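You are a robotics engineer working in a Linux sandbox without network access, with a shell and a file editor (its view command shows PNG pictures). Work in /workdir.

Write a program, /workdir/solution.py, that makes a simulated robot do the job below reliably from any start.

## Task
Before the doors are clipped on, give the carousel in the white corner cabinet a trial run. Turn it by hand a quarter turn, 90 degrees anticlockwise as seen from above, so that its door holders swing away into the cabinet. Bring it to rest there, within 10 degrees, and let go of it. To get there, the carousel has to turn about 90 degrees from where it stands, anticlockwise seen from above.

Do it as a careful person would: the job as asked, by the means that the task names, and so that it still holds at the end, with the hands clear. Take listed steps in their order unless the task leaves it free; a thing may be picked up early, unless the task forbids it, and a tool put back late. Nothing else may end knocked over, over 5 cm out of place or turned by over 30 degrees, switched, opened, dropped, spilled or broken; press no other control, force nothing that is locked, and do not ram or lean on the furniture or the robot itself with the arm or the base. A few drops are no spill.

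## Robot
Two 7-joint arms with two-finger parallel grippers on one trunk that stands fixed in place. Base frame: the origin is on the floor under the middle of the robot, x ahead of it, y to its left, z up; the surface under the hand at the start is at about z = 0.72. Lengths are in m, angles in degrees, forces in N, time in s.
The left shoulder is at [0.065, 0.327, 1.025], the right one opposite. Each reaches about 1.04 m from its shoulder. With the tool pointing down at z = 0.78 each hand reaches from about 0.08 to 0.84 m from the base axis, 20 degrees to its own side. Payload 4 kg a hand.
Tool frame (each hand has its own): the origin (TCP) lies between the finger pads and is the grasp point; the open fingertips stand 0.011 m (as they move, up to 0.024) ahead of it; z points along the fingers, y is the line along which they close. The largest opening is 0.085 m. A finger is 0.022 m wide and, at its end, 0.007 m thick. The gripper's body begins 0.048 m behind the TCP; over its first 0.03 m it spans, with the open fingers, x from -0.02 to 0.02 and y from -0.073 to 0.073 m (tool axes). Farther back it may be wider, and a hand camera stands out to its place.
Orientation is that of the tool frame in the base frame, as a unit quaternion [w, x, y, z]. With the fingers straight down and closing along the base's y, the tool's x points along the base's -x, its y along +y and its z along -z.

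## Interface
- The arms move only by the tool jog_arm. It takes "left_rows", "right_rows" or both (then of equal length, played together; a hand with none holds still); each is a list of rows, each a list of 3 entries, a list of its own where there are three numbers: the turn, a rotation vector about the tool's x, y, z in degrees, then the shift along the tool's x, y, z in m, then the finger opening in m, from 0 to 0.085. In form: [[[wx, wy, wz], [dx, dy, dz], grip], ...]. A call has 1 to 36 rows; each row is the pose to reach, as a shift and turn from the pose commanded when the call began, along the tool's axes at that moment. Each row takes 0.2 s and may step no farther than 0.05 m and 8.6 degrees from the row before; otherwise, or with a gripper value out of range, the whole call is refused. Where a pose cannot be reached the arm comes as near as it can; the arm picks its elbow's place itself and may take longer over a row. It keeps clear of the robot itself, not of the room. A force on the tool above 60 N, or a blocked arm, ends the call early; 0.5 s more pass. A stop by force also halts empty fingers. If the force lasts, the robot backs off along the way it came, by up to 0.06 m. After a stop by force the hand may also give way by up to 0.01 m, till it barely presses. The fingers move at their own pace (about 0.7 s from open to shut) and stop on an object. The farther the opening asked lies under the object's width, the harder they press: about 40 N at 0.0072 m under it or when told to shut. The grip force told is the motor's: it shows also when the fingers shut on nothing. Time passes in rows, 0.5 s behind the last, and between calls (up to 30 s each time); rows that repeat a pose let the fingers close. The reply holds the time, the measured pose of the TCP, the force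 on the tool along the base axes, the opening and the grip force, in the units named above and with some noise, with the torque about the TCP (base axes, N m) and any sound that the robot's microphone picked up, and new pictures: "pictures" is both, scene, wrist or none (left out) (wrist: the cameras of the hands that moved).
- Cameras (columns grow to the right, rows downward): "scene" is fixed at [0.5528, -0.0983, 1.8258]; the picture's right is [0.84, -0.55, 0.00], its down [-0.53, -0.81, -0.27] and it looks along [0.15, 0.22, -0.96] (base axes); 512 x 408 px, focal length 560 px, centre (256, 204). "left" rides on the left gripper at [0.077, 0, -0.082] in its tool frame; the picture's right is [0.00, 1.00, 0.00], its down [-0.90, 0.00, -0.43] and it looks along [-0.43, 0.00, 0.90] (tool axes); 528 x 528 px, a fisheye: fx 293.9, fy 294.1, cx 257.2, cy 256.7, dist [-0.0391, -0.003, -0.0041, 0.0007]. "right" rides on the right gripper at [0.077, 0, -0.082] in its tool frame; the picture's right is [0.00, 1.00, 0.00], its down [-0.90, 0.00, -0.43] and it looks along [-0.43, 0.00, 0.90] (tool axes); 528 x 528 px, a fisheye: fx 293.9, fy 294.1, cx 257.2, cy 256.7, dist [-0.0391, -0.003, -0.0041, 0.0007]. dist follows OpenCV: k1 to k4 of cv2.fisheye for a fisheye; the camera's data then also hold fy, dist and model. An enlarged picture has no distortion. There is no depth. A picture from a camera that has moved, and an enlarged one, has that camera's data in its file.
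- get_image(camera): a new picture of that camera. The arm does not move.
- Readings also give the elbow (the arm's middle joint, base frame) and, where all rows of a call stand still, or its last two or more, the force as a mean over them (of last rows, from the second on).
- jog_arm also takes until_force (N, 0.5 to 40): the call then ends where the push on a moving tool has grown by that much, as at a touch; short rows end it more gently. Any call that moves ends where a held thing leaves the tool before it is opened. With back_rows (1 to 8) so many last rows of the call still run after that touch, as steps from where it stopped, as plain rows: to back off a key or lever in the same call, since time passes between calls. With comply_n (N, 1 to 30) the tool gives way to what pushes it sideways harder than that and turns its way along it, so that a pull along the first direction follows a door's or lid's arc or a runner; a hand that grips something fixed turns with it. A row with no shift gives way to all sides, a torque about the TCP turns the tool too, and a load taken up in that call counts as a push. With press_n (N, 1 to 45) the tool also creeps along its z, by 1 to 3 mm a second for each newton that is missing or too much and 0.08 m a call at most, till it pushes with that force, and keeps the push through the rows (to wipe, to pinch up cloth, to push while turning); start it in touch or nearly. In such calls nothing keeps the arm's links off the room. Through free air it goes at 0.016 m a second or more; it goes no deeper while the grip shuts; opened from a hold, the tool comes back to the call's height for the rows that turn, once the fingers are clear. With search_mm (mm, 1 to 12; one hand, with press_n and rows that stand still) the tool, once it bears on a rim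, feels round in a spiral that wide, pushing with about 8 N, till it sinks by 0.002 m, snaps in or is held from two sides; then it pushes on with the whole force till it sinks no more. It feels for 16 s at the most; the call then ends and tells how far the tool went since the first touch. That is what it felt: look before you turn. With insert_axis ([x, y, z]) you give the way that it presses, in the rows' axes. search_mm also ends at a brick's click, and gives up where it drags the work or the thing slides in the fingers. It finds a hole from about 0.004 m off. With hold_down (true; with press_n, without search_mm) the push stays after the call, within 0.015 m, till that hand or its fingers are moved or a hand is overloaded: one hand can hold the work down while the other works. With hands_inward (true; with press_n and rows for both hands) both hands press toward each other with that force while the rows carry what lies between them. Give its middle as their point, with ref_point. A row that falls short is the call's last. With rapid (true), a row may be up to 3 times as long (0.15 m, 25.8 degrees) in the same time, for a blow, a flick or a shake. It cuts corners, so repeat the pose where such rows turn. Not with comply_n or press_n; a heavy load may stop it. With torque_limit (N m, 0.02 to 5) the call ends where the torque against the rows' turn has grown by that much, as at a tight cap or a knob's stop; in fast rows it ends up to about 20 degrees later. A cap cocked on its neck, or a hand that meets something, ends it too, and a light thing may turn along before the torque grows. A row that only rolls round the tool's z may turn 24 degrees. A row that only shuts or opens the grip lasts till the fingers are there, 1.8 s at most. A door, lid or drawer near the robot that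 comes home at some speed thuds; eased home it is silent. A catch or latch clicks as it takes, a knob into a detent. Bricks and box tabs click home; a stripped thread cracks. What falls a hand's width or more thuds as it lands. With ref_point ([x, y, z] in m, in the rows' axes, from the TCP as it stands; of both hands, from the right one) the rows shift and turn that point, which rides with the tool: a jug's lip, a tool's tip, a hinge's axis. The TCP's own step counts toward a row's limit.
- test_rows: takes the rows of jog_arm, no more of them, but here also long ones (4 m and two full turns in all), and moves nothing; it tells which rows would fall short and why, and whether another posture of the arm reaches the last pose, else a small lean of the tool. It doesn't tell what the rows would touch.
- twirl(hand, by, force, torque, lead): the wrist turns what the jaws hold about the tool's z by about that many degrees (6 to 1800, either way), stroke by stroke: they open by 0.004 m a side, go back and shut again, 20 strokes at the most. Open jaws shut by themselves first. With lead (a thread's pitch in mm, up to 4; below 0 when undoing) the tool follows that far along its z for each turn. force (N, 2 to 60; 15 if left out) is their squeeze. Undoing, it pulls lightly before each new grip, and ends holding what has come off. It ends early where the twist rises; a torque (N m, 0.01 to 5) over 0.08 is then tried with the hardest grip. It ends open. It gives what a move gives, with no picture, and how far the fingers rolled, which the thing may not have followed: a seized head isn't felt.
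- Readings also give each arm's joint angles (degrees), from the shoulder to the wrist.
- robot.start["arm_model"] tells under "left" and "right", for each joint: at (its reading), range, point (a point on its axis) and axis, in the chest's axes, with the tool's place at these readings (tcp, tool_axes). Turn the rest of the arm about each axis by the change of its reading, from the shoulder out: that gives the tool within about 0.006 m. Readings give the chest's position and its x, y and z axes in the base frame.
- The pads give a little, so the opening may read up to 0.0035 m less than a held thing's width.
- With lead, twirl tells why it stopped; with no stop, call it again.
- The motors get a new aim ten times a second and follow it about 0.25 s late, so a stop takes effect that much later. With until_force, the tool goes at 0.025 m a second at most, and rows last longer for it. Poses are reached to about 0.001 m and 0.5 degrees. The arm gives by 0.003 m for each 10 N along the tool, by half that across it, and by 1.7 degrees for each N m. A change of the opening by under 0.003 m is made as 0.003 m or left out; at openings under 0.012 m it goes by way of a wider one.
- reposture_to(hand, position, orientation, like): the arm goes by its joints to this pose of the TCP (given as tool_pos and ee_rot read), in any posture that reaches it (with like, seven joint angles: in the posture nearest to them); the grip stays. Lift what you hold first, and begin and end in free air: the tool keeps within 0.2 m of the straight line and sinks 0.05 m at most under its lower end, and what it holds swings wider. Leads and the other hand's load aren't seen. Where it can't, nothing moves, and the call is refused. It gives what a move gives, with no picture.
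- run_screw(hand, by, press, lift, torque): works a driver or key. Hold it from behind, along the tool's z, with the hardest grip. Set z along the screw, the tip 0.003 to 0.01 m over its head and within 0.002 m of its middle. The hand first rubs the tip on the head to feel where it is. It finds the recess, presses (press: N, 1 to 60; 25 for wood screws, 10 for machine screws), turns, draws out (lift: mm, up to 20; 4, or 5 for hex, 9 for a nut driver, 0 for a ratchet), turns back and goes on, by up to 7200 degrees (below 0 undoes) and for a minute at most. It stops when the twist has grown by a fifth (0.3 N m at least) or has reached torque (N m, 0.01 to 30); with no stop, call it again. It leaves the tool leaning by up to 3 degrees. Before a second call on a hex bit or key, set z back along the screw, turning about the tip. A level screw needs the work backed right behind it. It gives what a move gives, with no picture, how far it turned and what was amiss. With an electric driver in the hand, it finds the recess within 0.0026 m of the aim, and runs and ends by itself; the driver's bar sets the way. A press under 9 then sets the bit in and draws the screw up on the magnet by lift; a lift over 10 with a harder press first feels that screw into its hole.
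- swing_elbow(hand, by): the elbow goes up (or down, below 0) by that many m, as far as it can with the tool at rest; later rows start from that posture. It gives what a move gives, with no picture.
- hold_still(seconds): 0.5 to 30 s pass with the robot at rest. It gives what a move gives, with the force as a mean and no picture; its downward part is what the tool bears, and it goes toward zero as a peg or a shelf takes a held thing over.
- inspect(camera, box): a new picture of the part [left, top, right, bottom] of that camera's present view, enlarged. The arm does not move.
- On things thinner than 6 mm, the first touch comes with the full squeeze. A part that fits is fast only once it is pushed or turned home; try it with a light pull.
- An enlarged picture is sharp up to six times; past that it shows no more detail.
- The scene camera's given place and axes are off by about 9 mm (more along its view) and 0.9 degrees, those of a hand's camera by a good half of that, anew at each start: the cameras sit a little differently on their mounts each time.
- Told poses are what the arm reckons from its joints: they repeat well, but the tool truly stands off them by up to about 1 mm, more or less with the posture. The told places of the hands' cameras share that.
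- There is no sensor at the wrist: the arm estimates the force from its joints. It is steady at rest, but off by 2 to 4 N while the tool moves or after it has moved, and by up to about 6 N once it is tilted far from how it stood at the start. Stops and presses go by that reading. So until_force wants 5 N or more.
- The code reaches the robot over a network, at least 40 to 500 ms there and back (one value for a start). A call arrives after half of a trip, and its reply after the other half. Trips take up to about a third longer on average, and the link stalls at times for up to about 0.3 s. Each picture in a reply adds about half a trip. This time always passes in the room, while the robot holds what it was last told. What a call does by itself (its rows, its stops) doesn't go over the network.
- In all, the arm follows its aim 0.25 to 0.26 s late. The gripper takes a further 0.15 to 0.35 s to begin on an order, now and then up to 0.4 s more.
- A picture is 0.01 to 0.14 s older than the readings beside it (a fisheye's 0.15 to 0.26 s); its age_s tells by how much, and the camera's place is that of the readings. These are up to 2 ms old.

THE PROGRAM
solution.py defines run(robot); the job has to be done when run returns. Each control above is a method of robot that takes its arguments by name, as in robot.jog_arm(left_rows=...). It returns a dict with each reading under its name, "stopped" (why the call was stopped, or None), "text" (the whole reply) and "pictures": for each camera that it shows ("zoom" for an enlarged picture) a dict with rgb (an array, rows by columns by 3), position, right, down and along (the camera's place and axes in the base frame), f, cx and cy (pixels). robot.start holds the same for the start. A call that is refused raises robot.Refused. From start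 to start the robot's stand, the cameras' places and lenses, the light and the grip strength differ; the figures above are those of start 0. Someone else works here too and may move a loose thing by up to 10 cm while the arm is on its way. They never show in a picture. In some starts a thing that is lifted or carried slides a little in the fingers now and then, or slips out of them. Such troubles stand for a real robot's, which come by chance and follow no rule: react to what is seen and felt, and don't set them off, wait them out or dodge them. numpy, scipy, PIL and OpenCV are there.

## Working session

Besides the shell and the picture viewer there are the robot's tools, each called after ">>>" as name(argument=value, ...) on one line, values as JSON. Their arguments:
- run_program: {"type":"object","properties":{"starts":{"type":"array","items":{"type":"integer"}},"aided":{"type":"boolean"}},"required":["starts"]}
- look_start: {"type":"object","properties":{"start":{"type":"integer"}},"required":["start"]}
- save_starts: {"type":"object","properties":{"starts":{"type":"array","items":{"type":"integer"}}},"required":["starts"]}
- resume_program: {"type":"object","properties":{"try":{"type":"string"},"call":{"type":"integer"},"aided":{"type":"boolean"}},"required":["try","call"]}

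Start 0 reads:
clock: 0.0
left_tool_pos: [0.3875, 0.2476, 1.1102]
left_ee_rot: [0.001, 0.002, 1.0, -0.003]
left_force: [0.0, 0.0, 0.0]
left_moment: [0.0, 0.0, 0.0]
left_grip_width: 0.0851
left_finger_force: 0.0
left_joint angles: [121.9, -23.0, 81.7, 93.0, 22.6, 90.3, 139.5]
left_elbow: [0.153, 0.459, 1.415]
right_tool_pos: [0.4485, -0.1023, 1.1229]
right_ee_rot: [0.0, 0.0, 1.0, 0.0]
right_force: [0.0, 0.0, 0.0]
right_moment: [0.0, 0.0, 0.0]
right_grip_width: 0.0851
right_finger_force: 0.1
right_joint angles: [17.5, 20.2, -19.8, 68.9, 6.7, 92.0, 144.0]
right_elbow: [0.1981, -0.292, 1.4201]
chest position: [0.0, 0.0, 1.0248]
chest axes: [[1.0, -0.0002, 0.0], [0.0002, 1.0, 0.0], [0.0, 0.0, 1.0]]
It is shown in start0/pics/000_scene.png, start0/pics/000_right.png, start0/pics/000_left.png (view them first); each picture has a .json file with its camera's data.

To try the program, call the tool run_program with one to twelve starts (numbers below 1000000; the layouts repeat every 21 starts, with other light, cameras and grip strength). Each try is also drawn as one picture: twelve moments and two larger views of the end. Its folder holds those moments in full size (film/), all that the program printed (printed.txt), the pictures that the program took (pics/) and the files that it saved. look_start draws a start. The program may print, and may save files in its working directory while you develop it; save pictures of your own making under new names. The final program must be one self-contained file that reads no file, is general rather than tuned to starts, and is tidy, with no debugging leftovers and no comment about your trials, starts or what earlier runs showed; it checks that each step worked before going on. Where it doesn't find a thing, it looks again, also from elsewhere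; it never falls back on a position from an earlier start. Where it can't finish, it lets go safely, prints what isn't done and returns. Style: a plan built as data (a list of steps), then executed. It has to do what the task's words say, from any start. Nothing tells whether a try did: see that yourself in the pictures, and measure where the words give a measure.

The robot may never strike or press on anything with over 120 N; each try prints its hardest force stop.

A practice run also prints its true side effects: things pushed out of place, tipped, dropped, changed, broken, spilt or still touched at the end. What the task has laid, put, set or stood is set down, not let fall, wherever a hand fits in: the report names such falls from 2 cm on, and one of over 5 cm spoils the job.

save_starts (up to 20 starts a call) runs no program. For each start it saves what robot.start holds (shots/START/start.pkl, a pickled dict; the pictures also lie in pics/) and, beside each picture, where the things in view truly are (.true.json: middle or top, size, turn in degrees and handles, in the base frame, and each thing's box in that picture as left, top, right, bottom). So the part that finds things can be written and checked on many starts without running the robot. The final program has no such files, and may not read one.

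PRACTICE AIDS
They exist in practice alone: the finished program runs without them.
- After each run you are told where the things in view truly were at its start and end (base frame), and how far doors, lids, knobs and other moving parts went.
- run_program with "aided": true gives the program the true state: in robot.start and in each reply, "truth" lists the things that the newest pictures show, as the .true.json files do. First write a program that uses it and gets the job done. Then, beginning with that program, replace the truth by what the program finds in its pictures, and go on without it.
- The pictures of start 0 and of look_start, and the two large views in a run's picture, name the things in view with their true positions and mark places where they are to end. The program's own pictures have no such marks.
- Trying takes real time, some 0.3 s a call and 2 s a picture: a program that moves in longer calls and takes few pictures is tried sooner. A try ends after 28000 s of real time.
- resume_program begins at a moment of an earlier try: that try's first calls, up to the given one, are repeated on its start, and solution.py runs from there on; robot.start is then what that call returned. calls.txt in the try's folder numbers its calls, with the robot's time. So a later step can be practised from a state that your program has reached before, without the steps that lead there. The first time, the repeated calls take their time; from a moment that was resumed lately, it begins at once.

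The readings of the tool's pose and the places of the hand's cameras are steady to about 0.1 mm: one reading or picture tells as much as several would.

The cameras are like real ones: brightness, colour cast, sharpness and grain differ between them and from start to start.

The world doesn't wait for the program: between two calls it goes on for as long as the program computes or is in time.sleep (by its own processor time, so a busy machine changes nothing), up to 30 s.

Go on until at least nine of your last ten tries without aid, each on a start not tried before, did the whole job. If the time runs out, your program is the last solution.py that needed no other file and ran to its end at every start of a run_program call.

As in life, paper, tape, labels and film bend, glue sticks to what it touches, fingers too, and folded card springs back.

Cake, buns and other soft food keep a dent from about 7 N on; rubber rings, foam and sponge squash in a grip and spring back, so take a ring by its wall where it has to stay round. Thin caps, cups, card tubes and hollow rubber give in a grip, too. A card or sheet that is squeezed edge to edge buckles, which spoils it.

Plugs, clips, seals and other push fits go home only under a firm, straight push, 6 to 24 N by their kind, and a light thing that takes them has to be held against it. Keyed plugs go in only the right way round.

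```bash
cd /workdir; ls -laR . | head -50; for f in start0/pics/*.json; do echo $f; cat $f; echo; done
```

```text
.:
total 16
drwxr-xr-x  4 agent agent 4096 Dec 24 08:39 .
drwxr-xr-x 22 root  root  4096 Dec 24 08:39 ..
drwxr-xr-x  2 agent agent 4096 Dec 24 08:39 pics
drwxr-xr-x  3 agent agent 4096 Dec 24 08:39 start0

./pics:
total 8
drwxr-xr-x 2 agent agent 4096 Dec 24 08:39 .
drwxr-xr-x 4 agent agent 4096 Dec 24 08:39 ..

./start0:
total 12
drwxr-xr-x 3 agent agent 4096 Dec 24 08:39 .
drwxr-xr-x 4 agent agent 4096 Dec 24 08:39 ..
drwxr-xr-x 2 agent agent 4096 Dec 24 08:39 pics

./start0/pics:
total 1212
drwxr-xr-x 2 agent agent   4096 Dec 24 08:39 .
drwxr-xr-x 3 agent agent   4096 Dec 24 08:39 ..
-rw-r--r-- 1 agent agent    274 Jan  1  1970 000_left.json
-rw-r--r-- 1 agent agent 438130 Jan  1  1970 000_left.png
-rw-r--r-- 1 agent agent    268 Jan  1  1970 000_right.json
-rw-r--r-- 1 agent agent 432592 Jan  1  1970 000_right.png
-rw-r--r-- 1 agent agent    198 Jan  1  1970 000_scene.json
-rw-r--r-- 1 agent agent 344637 Jan  1  1970 000_scene.png
start0/pics/000_left.json
{"position": [0.3107, 0.2488, 1.1913], "right": [0.0043, 1.0, -0.0046], "down": [0.9026, -0.0019, 0.4305], "along": [0.4305, -0.0059, -0.9026], "f": 293.9, "cx": 257.2, "cy": 256.7, "fy": 294.1, "dist": [-0.0391, -0.003, -0.0041, 0.0007], "model": "fisheye", "age_s": 0.201}
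start0/pics/000_right.json
{"position": [0.3722, -0.1029, 1.2046], "right": [0.0009, 1.0, -0.0], "down": [0.9029, -0.0007, 0.43], "along": [0.43, -0.0004, -0.9029], "f": 293.9, "cx": 257.2, "cy": 256.7, "fy": 294.1, "dist": [-0.0391, -0.003, -0.0041, 0.0007], "model": "fisheye", "age_s": 0.176}
start0/pics/000_scene.json
{"position": [0.5528, -0.0983, 1.8258], "right": [0.8376, -0.5463, 0.0], "down": [-0.5264, -0.8069, -0.268], "along": [0.1464, 0.2244, -0.9634], "f": 560.5, "cx": 256.0, "cy": 204.0, "age_s": 0.017}
```

View /workdir/start0/pics/000_scene.png

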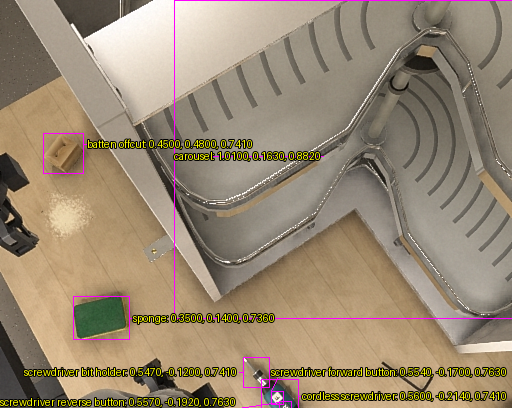

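View /workdir/start0/pics/000_right.png

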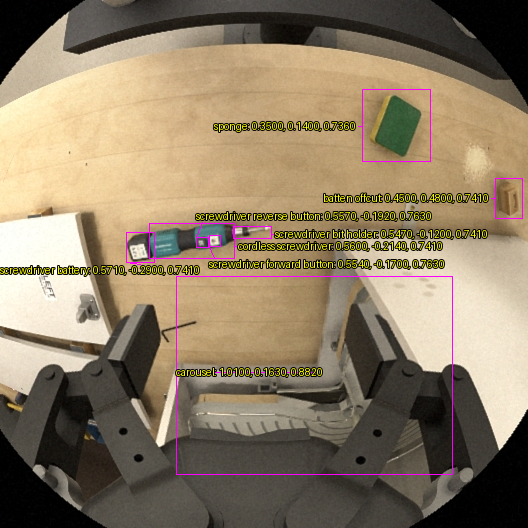

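View /workdir/start0/pics/000_left.png

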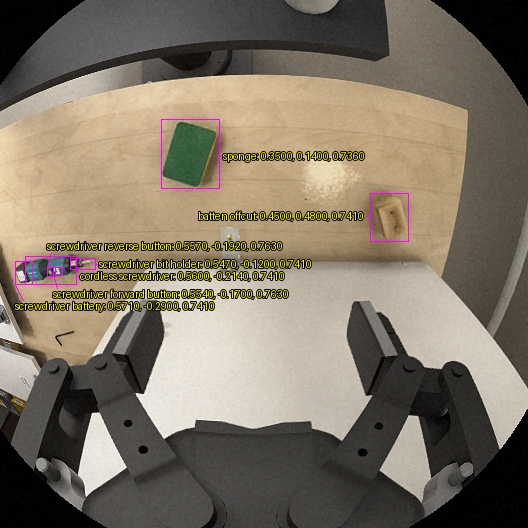

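>>> save_starts(starts=[0,1,2,3,4,5,6,7,8,9,10,11,12,13,14,15,16,17,18,19])

```text
shots/0: start.pkl, pics/000_scene.true.json, pics/000_right.true.json, pics/000_left.true.json
shots/1: start.pkl, pics/000_scene.true.json, pics/000_right.true.json, pics/000_left.true.json
shots/2: start.pkl, pics/000_scene.true.json, pics/000_right.true.json, pics/000_left.true.json
shots/3: start.pkl, pics/000_scene.true.json, pics/000_right.true.json, pics/000_left.true.json
shots/4: start.pkl, pics/000_scene.true.json, pics/000_right.true.json, pics/000_left.true.json
shots/5: start.pkl, pics/000_scene.true.json, pics/000_right.true.json, pics/000_left.true.json
shots/6: start.pkl, pics/000_scene.true.json, pics/000_right.true.json, pics/000_left.true.json
shots/7: start.pkl, pics/000_scene.true.json, pics/000_right.true.json, pics/000_left.true.json
shots/8: start.pkl, pics/000_scene.true.json, pics/000_right.true.json, pics/000_left.true.json
shots/9: start.pkl, pics/000_scene.true.json, pics/000_right.true.json, pics/000_left.true.json
shots/10: start.pkl, pics/000_scene.true.json, pics/000_right.true.json, pics/000_left.true.json
shots/11: start.pkl, pics/000_scene.true.json, pics/000_right.true.json, pics/000_left.true.json
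shots/12: start.pkl, pics/000_scene.true.json, pics/000_right.true.json, pics/000_left.true.json
shots/13: start.pkl, pics/000_scene.true.json, pics/000_right.true.json, pics/000_left.true.json
shots/14: start.pkl, pics/000_scene.true.json, pics/000_right.true.json, pics/000_left.true.json
shots/15: start.pkl, pics/000_scene.true.json, pics/000_right.true.json, pics/000_left.true.json
shots/16: start.pkl, pics/000_scene.true.json, pics/000_right.true.json, pics/000_left.true.json
shots/17: start.pkl, pics/000_scene.true.json, pics/000_right.true.json, pics/000_left.true.json
shots/18: start.pkl, pics/000_scene.true.json, pics/000_right.true.json, pics/000_left.true.json
shots/19: start.pkl, pics/000_scene.true.json, pics/000_right.true.json, pics/000_left.true.json
```

>>> look_start(start=1)

```text
clock: 0.0
left_tool_pos: [0.363, 0.2826, 1.2059]
left_ee_rot: [0.0, 0.0, 1.0, 0.0]
left_force: [0.0, 0.0, 0.0]
left_moment: [0.0, 0.0, 0.0]
left_grip_width: 0.0852
left_finger_force: 0.1
left_joint angles: [13.1, -0.1, 4.4, 77.3, 0.0, 102.8, 171.3]
left_elbow: [0.0609, 0.3348, 1.4461]
right_tool_pos: [0.45, -0.094, 1.118]
right_ee_rot: [0.0, 0.0, 1.0, 0.0]
right_force: [0.0, 0.0, 0.0]
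right_moment: [0.0, 0.0, 0.0]
right_grip_width: 0.0852
right_finger_force: 0.1
right_joint angles: [18.0, 21.1, -20.7, 68.6, 7.3, 91.6, 142.8]
right_elbow: [0.2038, -0.2888, 1.418]
chest position: [0.0, -0.0, 1.0248]
chest axes: [[1.0, -0.0002, 0.0], [0.0002, 1.0, 0.0], [0.0, 0.0, 1.0]]
pictures: runs/002_start1/pics/000_scene.png, runs/002_start1/pics/000_right.png, runs/002_start1/pics/000_left.png
```

```bash
cd /workdir; ls shots/0 shots/0/pics; cat shots/0/pics/000_scene.true.json; echo; python3 -c "
import pickle
d=pickle.load(open('shots/0/start.pkl','rb'))
for k,v in d.items():
    if k!='pictures': print(k,':',v)
for k,v in d['pictures'].items(): print(k,{a:b for a,b in v.items() if a!='rgb'})
"; nproc; free -g; python3 -c "import cv2,scipy,numpy;print(cv2.__version__,scipy.__version__,numpy.__version__)"; pip list 2>/dev/null
```

```text
shots/0:
pics
start.pkl

shots/0/pics:
000_left.json
000_left.png
000_left.true.json
000_right.json
000_right.png
000_right.true.json
000_scene.json
000_scene.png
000_scene.true.json
{"time_s": 0.0, "things": [{"name": "carousel", "centre": [1.01, 0.163, 0.882], "handles": [[0.71, 0.062, 0.857], [0.912, -0.14, 0.857]], "moves": "turns", "axis": [0.0, 0.0, 1.0], "pivot": [0.99, 0.14, 0.75], "now": 0.0, "shut_open": [0.0, 360.0], "box": [174, 0, 512, 318]}, {"name": "screwdriver forward button", "centre": [0.554, -0.17, 0.763], "moves": "slides", "axis": [0.0, 0.0, -1.0], "now": -0.0, "shut_open": [0.0, 0.003], "box": [271, 391, 283, 404]}, {"name": "screwdriver reverse button", "centre": [0.557, -0.192, 0.763], "moves": "slides", "axis": [0.0, 0.0, -1.0], "now": -0.0, "shut_open": [0.0, 0.003], "box": [279, 401, 291, 408]}, {"name": "sponge", "centre": [0.35, 0.14, 0.736], "corners": [[0.402, 0.153, 0.723], [0.318, 0.183, 0.723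], [0.298, 0.127, 0.723], [0.382, 0.096, 0.737]], "top_z": 0.752, "box": [73, 296, 129, 339]}, {"name": "screwdriver bit holder", "centre": [0.547, -0.12, 0.741], "moves": "turns", "axis": [0.14, -0.99, 0.0], "pivot": [0.55, -0.14, 0.741], "now": 0.0, "shut_open": [0.0, 360.0], "box": [243, 357, 269, 387]}, {"name": "cordless screwdriver", "centre": [0.56, -0.214, 0.741], "size": [0.042, 0.042, 0.15], "yaw": 8.0, "tilt": 90, "foot_top_z": [0.72, 0.762], "box": [261, 379, 298, 408]}, {"name": "batten offcut", "centre": [0.45, 0.48, 0.741], "size": [0.045, 0.06, 0.043], "yaw": -65.0, "tilt": 0, "foot_top_z": [0.72, 0.763], "box": [43, 133, 83, 173]}, {"name": "screwdriver battery", "centre": [0.571, -0.29, 0.741], "size": [0.042, 0.042, 0.09], "yaw": 8.0, "tilt": 90, "foot_top_z": [0.72, 0.762]}]}
stopped : None
text : clock: 0.0
left_tool_pos: [0.3875, 0.2476, 1.1102]
left_ee_rot: [0.001, 0.002, 1.0, -0.003]
left_force: [0.0, 0.0, 0.0]
left_moment: [0.0, 0.0, 0.0]
left_grip_width: 0.0851
left_finger_force: 0.0
left_joint angles: [121.9, -23.0, 81.7, 93.0, 22.6, 90.3, 139.5]
left_elbow: [0.153, 0.459, 1.415]
right_tool_pos: [0.4485, -0.1023, 1.1229]
right_ee_rot: [0.0, 0.0, 1.0, 0.0]
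right_force: [0.0, 0.0, 0.0]
right_moment: [0.0, 0.0, 0.0]
right_grip_width: 0.0851
right_finger_force: 0.1
right_joint angles: [17.5, 20.2, -19.8, 68.9, 6.7, 92.0, 144.0]
right_elbow: [0.1981, -0.292, 1.4201]
chest position: [0.0, 0.0, 1.0248]
chest axes: [[1.0, -0.0002, 0.0], [0.0002, 1.0, 0.0], [0.0, 0.0, 1.0]]
clock : 0.0
left_tool_pos : [0.3875, 0.2476, 1.1102]
left_ee_rot : [0.001, 0.002, 1.0, -0.003]
left_force : [0.0, 0.0, 0.0]
left_moment : [0.0, 0.0, 0.0]
left_grip_width : 0.0851
left_finger_force : 0.0
left_joint angles : [121.9, -23.0, 81.7, 93.0, 22.6, 90.3, 139.5]
left_elbow : [0.153, 0.459, 1.415]
right_tool_pos : [0.4485, -0.1023, 1.1229]
right_ee_rot : [0.0, 0.0, 1.0, 0.0]
right_force : [0.0, 0.0, 0.0]
right_moment : [0.0, 0.0, 0.0]
right_grip_width : 0.0851
right_finger_force : 0.1
right_joint angles : [17.5, 20.2, -19.8, 68.9, 6.7, 92.0, 144.0]
right_elbow : [0.1981, -0.292, 1.4201]
chest position : [0.0, 0.0, 1.0248]
chest axes : [[1.0, -0.0002, 0.0], [0.0002, 1.0, 0.0], [0.0, 0.0, 1.0]]
arm_model : {'left': {'at': [121.95, -22.98, 81.75, 92.98, 22.58, 90.25, 139.5], 'range': [[-175.0, 175.0], [-126.0, 126.0], [-175.0, 175.0], [2.0, 145.0], [-175.0, 175.0], [-117.0, 117.0], [-175.0, 175.0]], 'point': [[0.06, 0.33, -0.1284], [0.0646, 0.3272, 0.0], [0.1134, 0.3935, 0.1937], [0.153, 0.4587, 0.3898], [0.3072, 0.3183, 0.394], [0.3874, 0.2491, 0.3948], [0.3874, 0.2483, 0.2274]], 'axis': [[0.0, 0.0, -1.0], [0.8485, -0.5291, 0.0], [0.2066, 0.3313, 0.9206], [0.6039, 0.6971, -0.3864], [0.758, -0.6522, 0.0081], [0.6522, 0.758, -0.0026], [0.0011, -0.0044, -1.0]], 'slides': [False, False, False, False, False, False, False], 'tcp': [0.3876, 0.2476, 0.0853], 'tool_axes': [[-1.0, 0.0037, -0.0011], [0.0037, 1.0, -0.0044], [0.0011, -0.0044, -1.0]]}, 'right': {'at': [17.54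, 20.18, -19.85, 68.87, 6.74, 92.04, 143.95], 'range': [[-175.0, 175.0], [-126.0, 126.0], [-175.0, 175.0], [2.0, 145.0], [-175.0, 175.0], [-117.0, 117.0], [-175.0, 175.0]], 'point': [[0.06, -0.33, -0.1284], [0.0616, -0.3351, 0.0], [0.1327, -0.3193, 0.1975], [0.1982, -0.2923, 0.3957], [0.3629, -0.1647, 0.4039], [0.4485, -0.1024, 0.4076], [0.4484, -0.1022, 0.2402]], 'axis': [[0.0, 0.0, 1.0], [-0.3014, 0.9535, 0.0], [-0.3289, -0.104, -0.9386], [-0.5874, 0.8008, 0.1171], [-0.8083, -0.5877, -0.0356], [-0.5881, 0.8088, -0.0001], [-0.0002, 0.0, 1.0]], 'slides': [False, False, False, False, False, False, False], 'tcp': [0.4484, -0.1022, 0.0981], 'tool_axes': [[-1.0, 0.0005, -0.0002], [0.0005, 1.0, 0.0], [0.0002, 0.0, -1.0]]}}
scene {'position': array([ 0.5528, -0.0983,  1.8258]), 'right': array([ 0.8376, -0.5463,  0.    ]), 'down': array([-0.5264, -0.8069, -0.268 ]), 'along': array([ 0.1464,  0.2244, -0.9634]), 'f': 560.5, 'cx': 256.0, 'cy': 204.0, 'age_s': 0.017}
right {'position': array([ 0.3722, -0.1029,  1.2046]), 'right': array([ 9.e-04,  1.e+00, -0.e+00]), 'down': array([ 9.029e-01, -7.000e-04,  4.300e-01]), 'along': array([ 4.300e-01, -4.000e-04, -9.029e-01]), 'f': 293.9, 'cx': 257.2, 'cy': 256.7, 'fy': 294.1, 'dist': array([-0.0391, -0.003 , -0.0041,  0.0007]), 'model': 'fisheye', 'age_s': 0.176}
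left {'position': array([0.3107, 0.2488, 1.1913]), 'right': array([ 0.0043,  1.    , -0.0046]), 'down': array([ 0.9026, -0.0019,  0.4305]), 'along': array([ 0.4305, -0.0059, -0.9026]), 'f': 293.9, 'cx': 257.2, 'cy': 256.7, 'fy': 294.1, 'dist': array([-0.0391, -0.003 , -0.0041,  0.0007]), 'model': 'fisheye', 'age_s': 0.201}
2
               total        used        free      shared  buff/cache   available
Mem:               3           0           3           0           0           3
Swap:              0           0           0
4.12.0 1.16.1 2.3.5
```

>>> save_starts(starts=[20,21,22,23,24,25,26,27,28,29,30,31,32,33,34,35,36,37,38,39])

```text
shots/20: start.pkl, pics/000_scene.true.json, pics/000_right.true.json, pics/000_left.true.json
shots/21: start.pkl, pics/000_scene.true.json, pics/000_right.true.json, pics/000_left.true.json
shots/22: start.pkl, pics/000_scene.true.json, pics/000_right.true.json, pics/000_left.true.json
shots/23: start.pkl, pics/000_scene.true.json, pics/000_right.true.json, pics/000_left.true.json
shots/24: start.pkl, pics/000_scene.true.json, pics/000_right.true.json, pics/000_left.true.json
shots/25: start.pkl, pics/000_scene.true.json, pics/000_right.true.json, pics/000_left.true.json
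shots/26: start.pkl, pics/000_scene.true.json, pics/000_right.true.json, pics/000_left.true.json
shots/27: start.pkl, pics/000_scene.true.json, pics/000_right.true.json, pics/000_left.true.json
shots/28: start.pkl, pics/000_scene.true.json, pics/000_right.true.json, pics/000_left.true.json
shots/29: start.pkl, pics/000_scene.true.json, pics/000_right.true.json, pics/000_left.true.json
shots/30: start.pkl, pics/000_scene.true.json, pics/000_right.true.json, pics/000_left.true.json
shots/31: start.pkl, pics/000_scene.true.json, pics/000_right.true.json, pics/000_left.true.json
shots/32: start.pkl, pics/000_scene.true.json, pics/000_right.true.json, pics/000_left.true.json
shots/33: start.pkl, pics/000_scene.true.json, pics/000_right.true.json, pics/000_left.true.json
shots/34: start.pkl, pics/000_scene.true.json, pics/000_right.true.json, pics/000_left.true.json
shots/35: start.pkl, pics/000_scene.true.json, pics/000_right.true.json, pics/000_left.true.json
shots/36: start.pkl, pics/000_scene.true.json, pics/000_right.true.json, pics/000_left.true.json
shots/37: start.pkl, pics/000_scene.true.json, pics/000_right.true.json, pics/000_left.true.json
shots/38: start.pkl, pics/000_scene.true.json, pics/000_right.true.json, pics/000_left.true.json
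shots/39: start.pkl, pics/000_scene.true.json, pics/000_right.true.json, pics/000_left.true.json
```

```bash
cd /workdir; cat > ov.py <<'E'
import pickle,json,numpy as np,cv2
ims=[]
for s in range(40):
    d=pickle.load(open(f'shots/{s}/start.pkl','rb'))
    T={}
    for c in ['scene','left','right']:
        for t in json.load(open(f'shots/{s}/pics/000_{c}.true.json'))['things']: T[t['name']]=t
    c=T['carousel']; p=np.array(c['pivot']); h=np.array(c['handles'])-p
    sc=d['pictures']['scene']
    print(s,c['pivot'],c['now'],np.round(np.degrees(np.arctan2(h[:,1],h[:,0]))%360,1),np.round(np.hypot(h[:,0],h[:,1]),3),h[0,2].round(3),c['centre'][2],'cam',sc['position'].round(2),sc['along'].round(2),sc['f'],sc['rgb'].shape[:2],'L',np.round(d['left_tool_pos'],2),'R',np.round(d['right_tool_pos'],2),d['chest position'][2])
    im=cv2.resize(sc['rgb'],(512,408))[:,:,::-1].copy(); cv2.putText(im,str(s),(5,25),0,1,(0,0,255),2); ims.append(im)
for k in range(0,36,12):
    cv2.imwrite(f'pics/ov{k}.png',np.vstack([np.hstack(ims[k+i*4:k+i*4+4]) for i in range(3)]))
E
python3 ov.py
```

```text
0 [0.99, 0.14, 0.75] 0.0 [195.6 254.4] [0.291 0.291] 0.107 0.882 cam [ 0.55 -0.1   1.83] [ 0.15  0.22 -0.96] 560.5 (408, 512) L [0.39 0.25 1.11] R [ 0.45 -0.1   1.12] 1.0248
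1 [0.99, 0.24, 0.75] 0.0 [195.6 254.4] [0.291 0.291] 0.107 0.882 cam [ 0.75 -0.69  1.34] [-0.1   0.95 -0.3 ] 560.5 (408, 512) L [0.36 0.28 1.21] R [ 0.45 -0.09  1.12] 1.0248
2 [0.99, 0.19, 0.75] 0.0 [195.6 254.4] [0.291 0.291] 0.107 0.882 cam [0.67 0.01 1.87] [ 0.01  0.13 -0.99] 560.5 (408, 512) L [0.38 0.26 1.15] R [ 0.45 -0.08  1.12] 1.0247
3 [0.99, 0.14, 0.75] 0.0 [195.6 254.4] [0.291 0.291] 0.107 0.882 cam [ 0.58 -0.09  1.89] [ 0.02  0.23 -0.97] 543.7 (408, 512) L [0.33 0.17 1.21] R [ 0.34 -0.15  1.2 ] 1.0247
4 [0.99, 0.24, 0.75] 0.0 [195.6 254.4] [0.291 0.291] 0.107 0.882 cam [ 0.38 -1.46  2.31] [ 0.22  0.77 -0.6 ] 560.5 (408, 512) L [0.42 0.35 1.17] R [ 0.46 -0.07  1.12] 1.0248
5 [0.99, 0.19, 0.75] 0.0 [195.6 254.4] [0.291 0.291] 0.107 0.882 cam [ 0.43 -0.09  1.82] [ 0.28  0.25 -0.93] 560.5 (408, 512) L [0.37 0.28 1.2 ] R [ 0.37 -0.07  1.17] 1.0248
6 [0.99, 0.14, 0.75] 0.0 [195.6 254.4] [0.291 0.291] 0.107 0.882 cam [ 0.54 -0.12  1.83] [ 0.1   0.27 -0.96] 560.5 (408, 512) L [0.41 0.21 1.11] R [ 0.43 -0.15  1.14] 1.0247
7 [0.99, 0.24, 0.75] 0.0 [195.6 254.4] [0.291 0.291] 0.107 0.882 cam [ 0.47 -1.39  1.58] [ 0.15  0.94 -0.3 ] 560.5 (408, 512) L [0.39 0.24 1.18] R [ 0.37 -0.08  1.19] 1.0248
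8 [0.99, 0.19, 0.75] 0.0 [195.6 254.4] [0.291 0.291] 0.107 0.882 cam [ 0.49 -1.21  1.9 ] [ 0.14  0.84 -0.52] 560.5 (408, 512) L [0.38 0.26 1.18] R [ 0.37 -0.07  1.17] 1.0248
9 [0.99, 0.14, 0.75] 0.0 [195.6 254.4] [0.291 0.291] 0.107 0.882 cam [ 0.58 -0.08  1.86] [ 0.12  0.2  -0.97] 560.5 (408, 512) L [0.42 0.19 1.14] R [ 0.36 -0.1   1.14] 1.0248
10 [0.99, 0.24, 0.75] 0.0 [195.6 254.4] [0.291 0.291] 0.107 0.882 cam [0.61 0.04 1.88] [ 0.08  0.15 -0.98] 560.5 (408, 512) L [0.42 0.35 1.13] R [ 0.37 -0.08  1.16] 1.0247
11 [0.99, 0.19, 0.75] 0.0 [195.6 254.4] [0.291 0.291] 0.107 0.882 cam [ 0.56 -0.04  1.86] [ 0.14  0.2  -0.97] 560.5 (408, 512) L [0.38 0.26 1.17] R [ 0.37 -0.08  1.15] 1.0249
12 [0.99, 0.24, 0.75] 0.0 [195.6 254.4] [0.291 0.291] 0.107 0.882 cam [ 0.53 -0.02  1.86] [ 0.17  0.22 -0.96] 560.5 (408, 512) L [0.38 0.26 1.12] R [ 0.46 -0.05  1.15] 1.0246
13 [0.99, 0.19, 0.75] 0.0 [195.6 254.4] [0.291 0.291] 0.107 0.882 cam [ 0.55 -0.03  1.88] [ 0.16  0.18 -0.97] 560.5 (408, 512) L [0.39 0.25 1.18] R [ 0.36 -0.12  1.2 ] 1.0248
14 [0.99, 0.24, 0.75] 0.0 [195.6 254.4] [0.291 0.291] 0.107 0.882 cam [ 0.77 -0.64  1.48] [-0.13  0.89 -0.44] 560.5 (408, 512) L [0.39 0.24 1.18] R [ 0.45 -0.11  1.09] 1.0247
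15 [0.99, 0.19, 0.75] 0.0 [195.6 254.4] [0.291 0.291] 0.107 0.882 cam [ 0.52 -0.05  1.86] [ 0.18  0.21 -0.96] 560.5 (408, 512) L [0.49 0.36 1.12] R [ 0.37 -0.07  1.19] 1.0248
16 [0.99, 0.24, 0.75] 0.0 [195.6 254.4] [0.291 0.291] 0.107 0.882 cam [0.54 0.   1.84] [ 0.16  0.2  -0.97] 560.5 (408, 512) L [0.45 0.31 1.12] R [ 0.44 -0.12  1.13] 1.0247
17 [0.99, 0.19, 0.75] 0.0 [195.6 254.4] [0.291 0.291] 0.107 0.882 cam [ 0.58 -0.02  1.85] [ 0.11  0.18 -0.98] 560.5 (408, 512) L [0.4  0.22 1.15] R [ 0.45 -0.07  1.09] 1.0247
18 [0.99, 0.19, 0.75] 0.0 [195.6 254.4] [0.291 0.291] 0.107 0.882 cam [ 0.55 -0.03  1.85] [ 0.15  0.19 -0.97] 560.5 (408, 512) L [0.39 0.25 1.16] R [ 0.45 -0.08  1.12] 1.0249
19 [0.99, 0.19, 0.75] 0.0 [195.6 254.4] [0.291 0.291] 0.107 0.882 cam [ 0.57 -0.03  1.87] [ 0.13  0.18 -0.98] 560.5 (408, 512) L [0.41 0.21 1.15] R [ 0.44 -0.14  1.11] 1.0249
20 [0.99, 0.19, 0.75] 0.0 [195.6 254.4] [0.291 0.291] 0.107 0.882 cam [ 0.77 -0.64  1.45] [-0.12  0.89 -0.43] 560.5 (408, 512) L [0.39 0.24 1.17] R [ 0.45 -0.09  1.12] 1.0248
21 [0.99, 0.14, 0.75] 0.0 [195.6 254.4] [0.291 0.291] 0.107 0.882 cam [ 0.45 -0.16  2.18] [ 0.2   0.21 -0.96] 560.5 (408, 512) L [0.41 0.21 1.14] R [ 0.36 -0.11  1.18] 1.0249
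22 [0.99, 0.24, 0.75] 0.0 [195.6 254.4] [0.291 0.291] 0.107 0.882 cam [ 0.66 -0.85  1.74] [-0.02  0.84 -0.54] 560.5 (408, 512) L [0.4  0.23 1.12] R [ 0.37 -0.04  1.09] 1.0246
23 [0.99, 0.19, 0.75] 0.0 [195.6 254.4] [0.291 0.291] 0.107 0.882 cam [ 0.34 -0.13  2.16] [ 0.29  0.22 -0.93] 560.5 (408, 512) L [0.4  0.22 1.17] R [ 0.44 -0.13  1.12] 1.025
24 [0.99, 0.14, 0.75] 0.0 [195.6 254.4] [0.291 0.291] 0.107 0.882 cam [ 0.49 -0.14  1.82] [ 0.15  0.31 -0.94] 560.5 (408, 512) L [0.41 0.21 1.15] R [ 0.42 -0.17  1.13] 1.0249
25 [0.99, 0.24, 0.75] 0.0 [195.6 254.4] [0.291 0.291] 0.107 0.882 cam [ 0.42 -0.08  2.2 ] [ 0.22  0.2  -0.95] 560.5 (408, 512) L [0.4  0.23 1.15] R [ 0.44 -0.12  1.11] 1.0249
26 [0.99, 0.19, 0.75] 0.0 [195.6 254.4] [0.291 0.291] 0.107 0.882 cam [ 0.51 -0.04  1.84] [ 0.11  0.25 -0.96] 560.5 (408, 512) L [0.39 0.25 1.19] R [ 0.45 -0.07  1.12] 1.0247
27 [0.99, 0.14, 0.75] 0.0 [195.6 254.4] [0.291 0.291] 0.107 0.882 cam [ 0.64 -0.06  1.88] [-0.03  0.24 -0.97] 540.4 (408, 512) L [0.33 0.18 1.21] R [ 0.37 -0.09  1.15] 1.0247
28 [0.99, 0.24, 0.75] 0.0 [195.6 254.4] [0.291 0.291] 0.107 0.882 cam [0.62 0.05 1.88] [ 0.    0.15 -0.99] 554.0 (408, 512) L [0.37 0.27 1.17] R [ 0.37 -0.03  1.09] 1.0249
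29 [0.99, 0.19, 0.75] 0.0 [195.6 254.4] [0.291 0.291] 0.107 0.882 cam [ 0.62 -0.01  1.91] [-0.02  0.19 -0.98] 544.8 (408, 512) L [0.33 0.18 1.21] R [ 0.43 -0.15  1.12] 1.0248
30 [0.99, 0.14, 0.75] 0.0 [195.6 254.4] [0.291 0.291] 0.107 0.882 cam [ 0.56 -0.08  1.88] [ 0.04  0.22 -0.98] 541.4 (408, 512) L [0.34 0.17 1.21] R [ 0.36 -0.11  1.15] 1.0248
31 [0.99, 0.24, 0.75] 0.0 [195.6 254.4] [0.291 0.291] 0.107 0.882 cam [0.55 0.02 1.91] [ 0.03  0.19 -0.98] 551.0 (408, 512) L [0.32 0.2  1.22] R [ 0.45 -0.1   1.11] 1.0247
32 [0.99, 0.19, 0.75] 0.0 [195.6 254.4] [0.291 0.291] 0.107 0.882 cam [ 0.73 -0.65  1.52] [-0.1   0.86 -0.49] 560.5 (408, 512) L [0.4  0.23 1.12] R [ 0.43 -0.15  1.12] 1.0248
33 [0.99, 0.24, 0.75] 0.0 [195.6 254.4] [0.291 0.291] 0.107 0.882 cam [ 0.61 -1.01  1.24] [ 0.08  0.99 -0.14] 560.5 (408, 512) L [0.41 0.36 1.15] R [ 0.45 -0.07  1.12] 1.0247
34 [0.99, 0.19, 0.75] 0.0 [195.6 254.4] [0.291 0.291] 0.107 0.882 cam [ 0.5  -0.08  1.87] [ 0.2   0.23 -0.95] 560.5 (408, 512) L [0.34 0.17 1.19] R [ 0.37 -0.08  1.17] 1.0249
35 [0.99, 0.24, 0.75] 0.0 [195.6 254.4] [0.291 0.291] 0.107 0.882 cam [ 0.64 -1.04  1.24] [ 0.    0.99 -0.14] 560.5 (408, 512) L [0.35 0.29 1.2 ] R [ 0.37 -0.04  1.09] 1.0247
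36 [0.99, 0.19, 0.75] 0.0 [195.6 254.4] [0.291 0.291] 0.107 0.882 cam [ 0.59 -1.15  2.06] [ 0.07  0.79 -0.61] 560.5 (408, 512) L [0.38 0.26 1.17] R [ 0.44 -0.14  1.09] 1.0249
37 [0.99, 0.24, 0.75] 0.0 [195.6 254.4] [0.291 0.291] 0.107 0.882 cam [ 0.09 -2.41  1.63] [ 0.27  0.94 -0.21] 560.5 (408, 512) L [0.41 0.36 1.18] R [ 0.45 -0.09  1.11] 1.0247
38 [0.99, 0.19, 0.75] 0.0 [195.6 254.4] [0.291 0.291] 0.107 0.882 cam [ 0.51 -0.06  1.84] [ 0.19  0.22 -0.96] 560.5 (408, 512) L [0.39 0.24 1.11] R [ 0.45 -0.11  1.09] 1.0247
39 [0.99, 0.19, 0.75] 0.0 [195.6 254.4] [0.291 0.291] 0.107 0.882 cam [ 0.28 -1.93  1.34] [ 0.26  0.96 -0.13] 560.5 (408, 512) L [0.4  0.22 1.13] R [ 0.45 -0.08  1.09] 1.0248
```

View /workdir/pics/ov0.png

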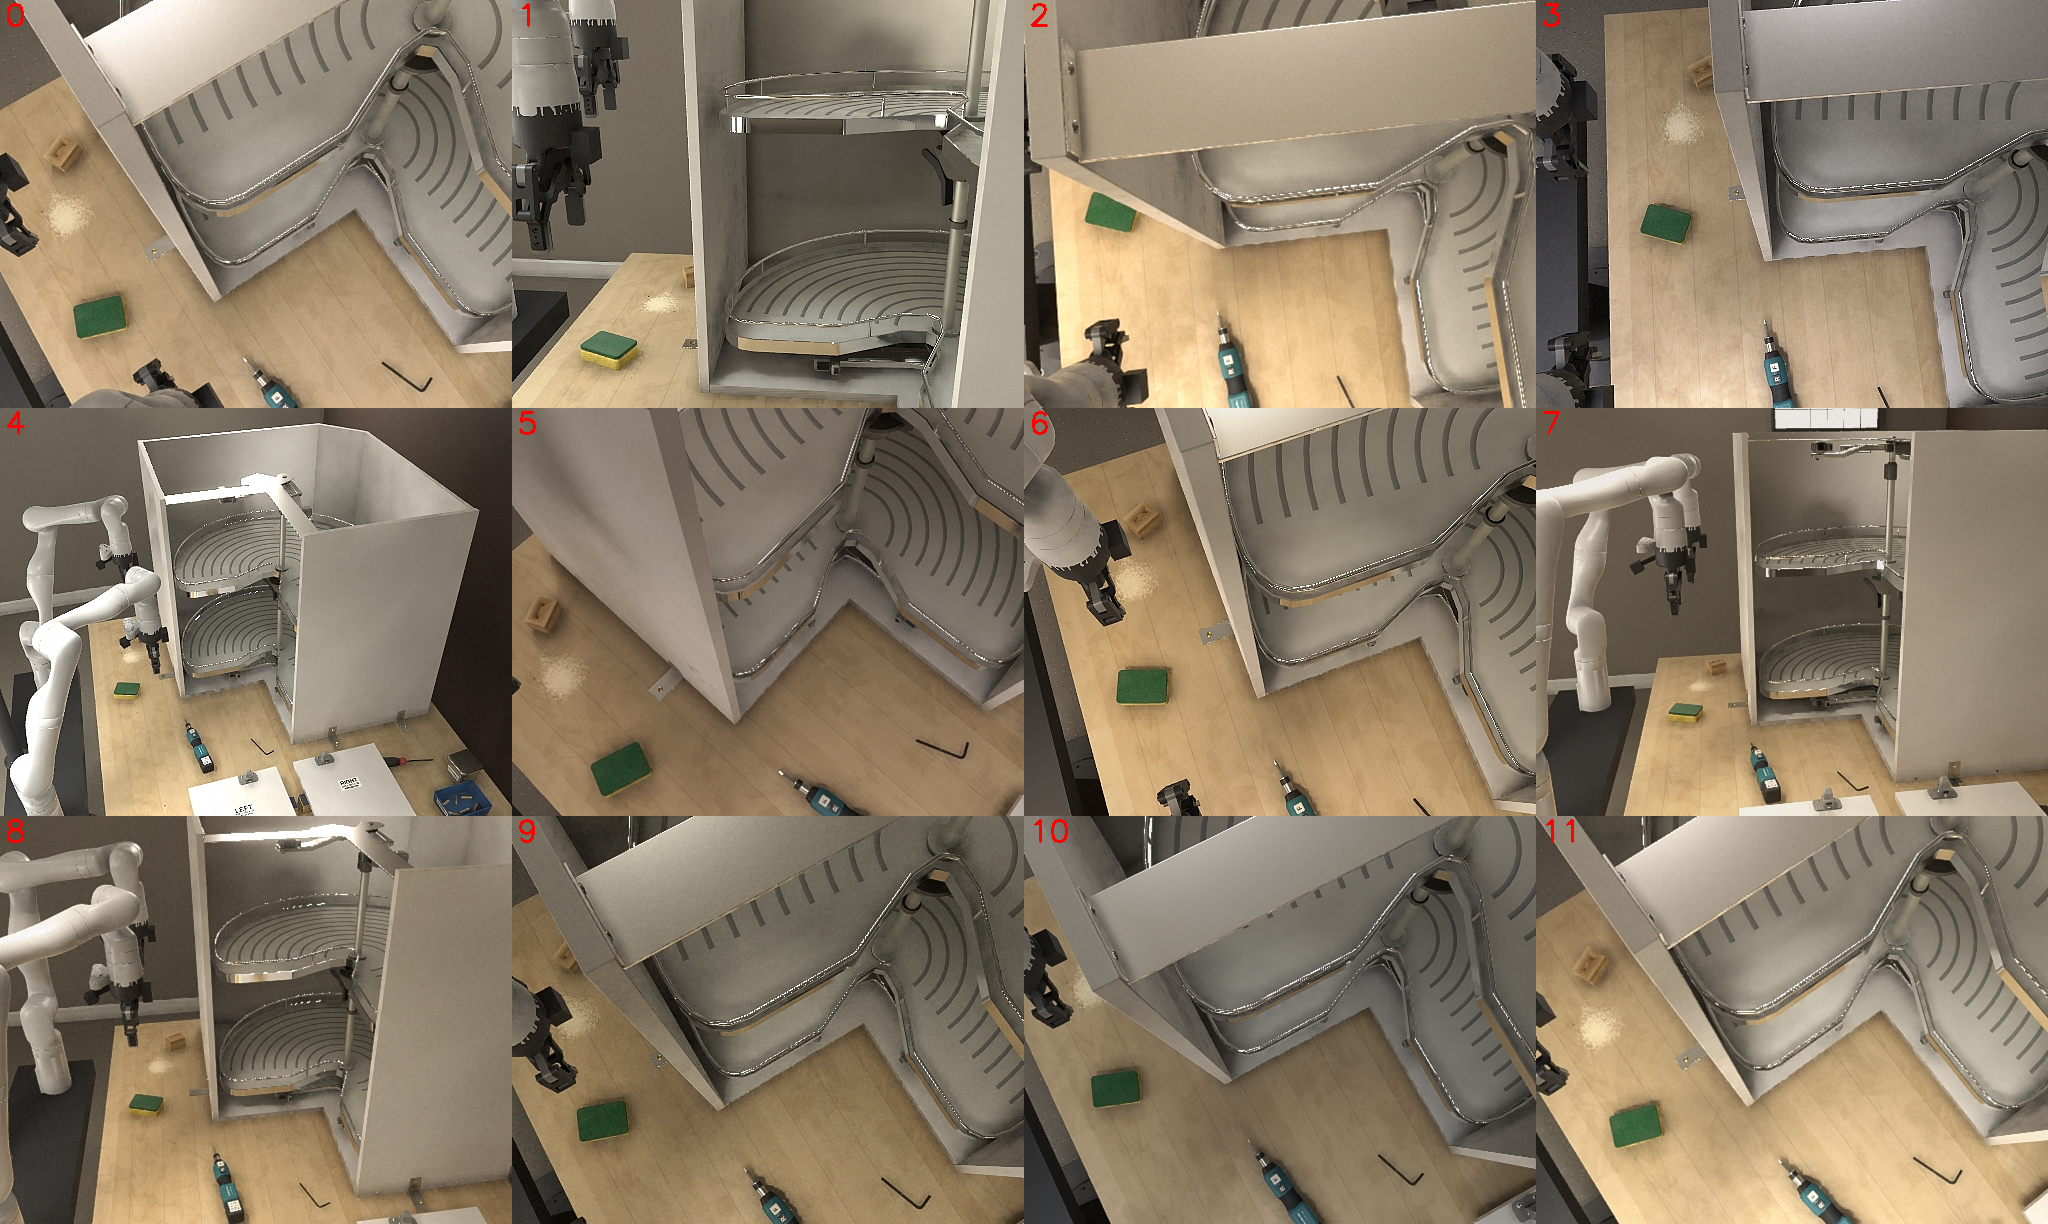

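```bash
cd /workdir; python3 -c "
import cv2,numpy as np
a=[cv2.resize(cv2.imread(f'shots/{s}/pics/000_scene.png'),None,fx=2,fy=2,interpolation=cv2.INTER_CUBIC) for s in (4,21,33,25)]
cv2.imwrite('pics/big.png',np.vstack([np.hstack(a[:2]),np.hstack(a[2:])]))
"; cat shots/4/pics/000_scene.true.json | python3 -c "
import json,sys
for t in json.load(sys.stdin)['things']: print(t)"
```

```text
{'name': 'carousel', 'centre': [1.01, 0.263, 0.882], 'handles': [[0.71, 0.162, 0.857], [0.912, -0.04, 0.857]], 'moves': 'turns', 'axis': [0.0, 0.0, 1.0], 'pivot': [0.99, 0.24, 0.75], 'now': 0.0, 'shut_open': [0.0, 360.0], 'box': [181, 66, 311, 307]}
{'name': 'screwdriver forward button', 'centre': [0.554, -0.07, 0.763], 'moves': 'slides', 'axis': [0.0, 0.0, -1.0], 'now': -0.0, 'shut_open': [0.0, 0.003]}
{'name': 'screwdriver reverse button', 'centre': [0.557, -0.092, 0.763], 'moves': 'slides', 'axis': [0.0, 0.0, -1.0], 'now': -0.0, 'shut_open': [0.0, 0.003]}
{'name': 'screwdriver bit holder', 'centre': [0.547, -0.02, 0.741], 'moves': 'turns', 'axis': [0.14, -0.99, 0.0], 'pivot': [0.55, -0.04, 0.741], 'now': 0.0, 'shut_open': [0.0, 360.0], 'box': [184, 310, 191, 321]}
{'name': 'cordless screwdriver', 'centre': [0.56, -0.114, 0.741], 'size': [0.042, 0.042, 0.15], 'yaw': 8.0, 'tilt': 90, 'foot_top_z': [0.72, 0.762], 'box': [186, 319, 209, 355]}
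{'name': 'screwdriver battery', 'centre': [0.571, -0.19, 0.741], 'size': [0.042, 0.042, 0.09], 'yaw': 8.0, 'tilt': 90, 'foot_top_z': [0.72, 0.762], 'box': [199, 347, 214, 366]}
{'name': 'sponge', 'centre': [0.35, 0.24, 0.736], 'corners': [[0.402, 0.253, 0.723], [0.318, 0.283, 0.723], [0.298, 0.227, 0.723], [0.382, 0.196, 0.737]], 'top_z': 0.752, 'box': [114, 274, 141, 292]}
```

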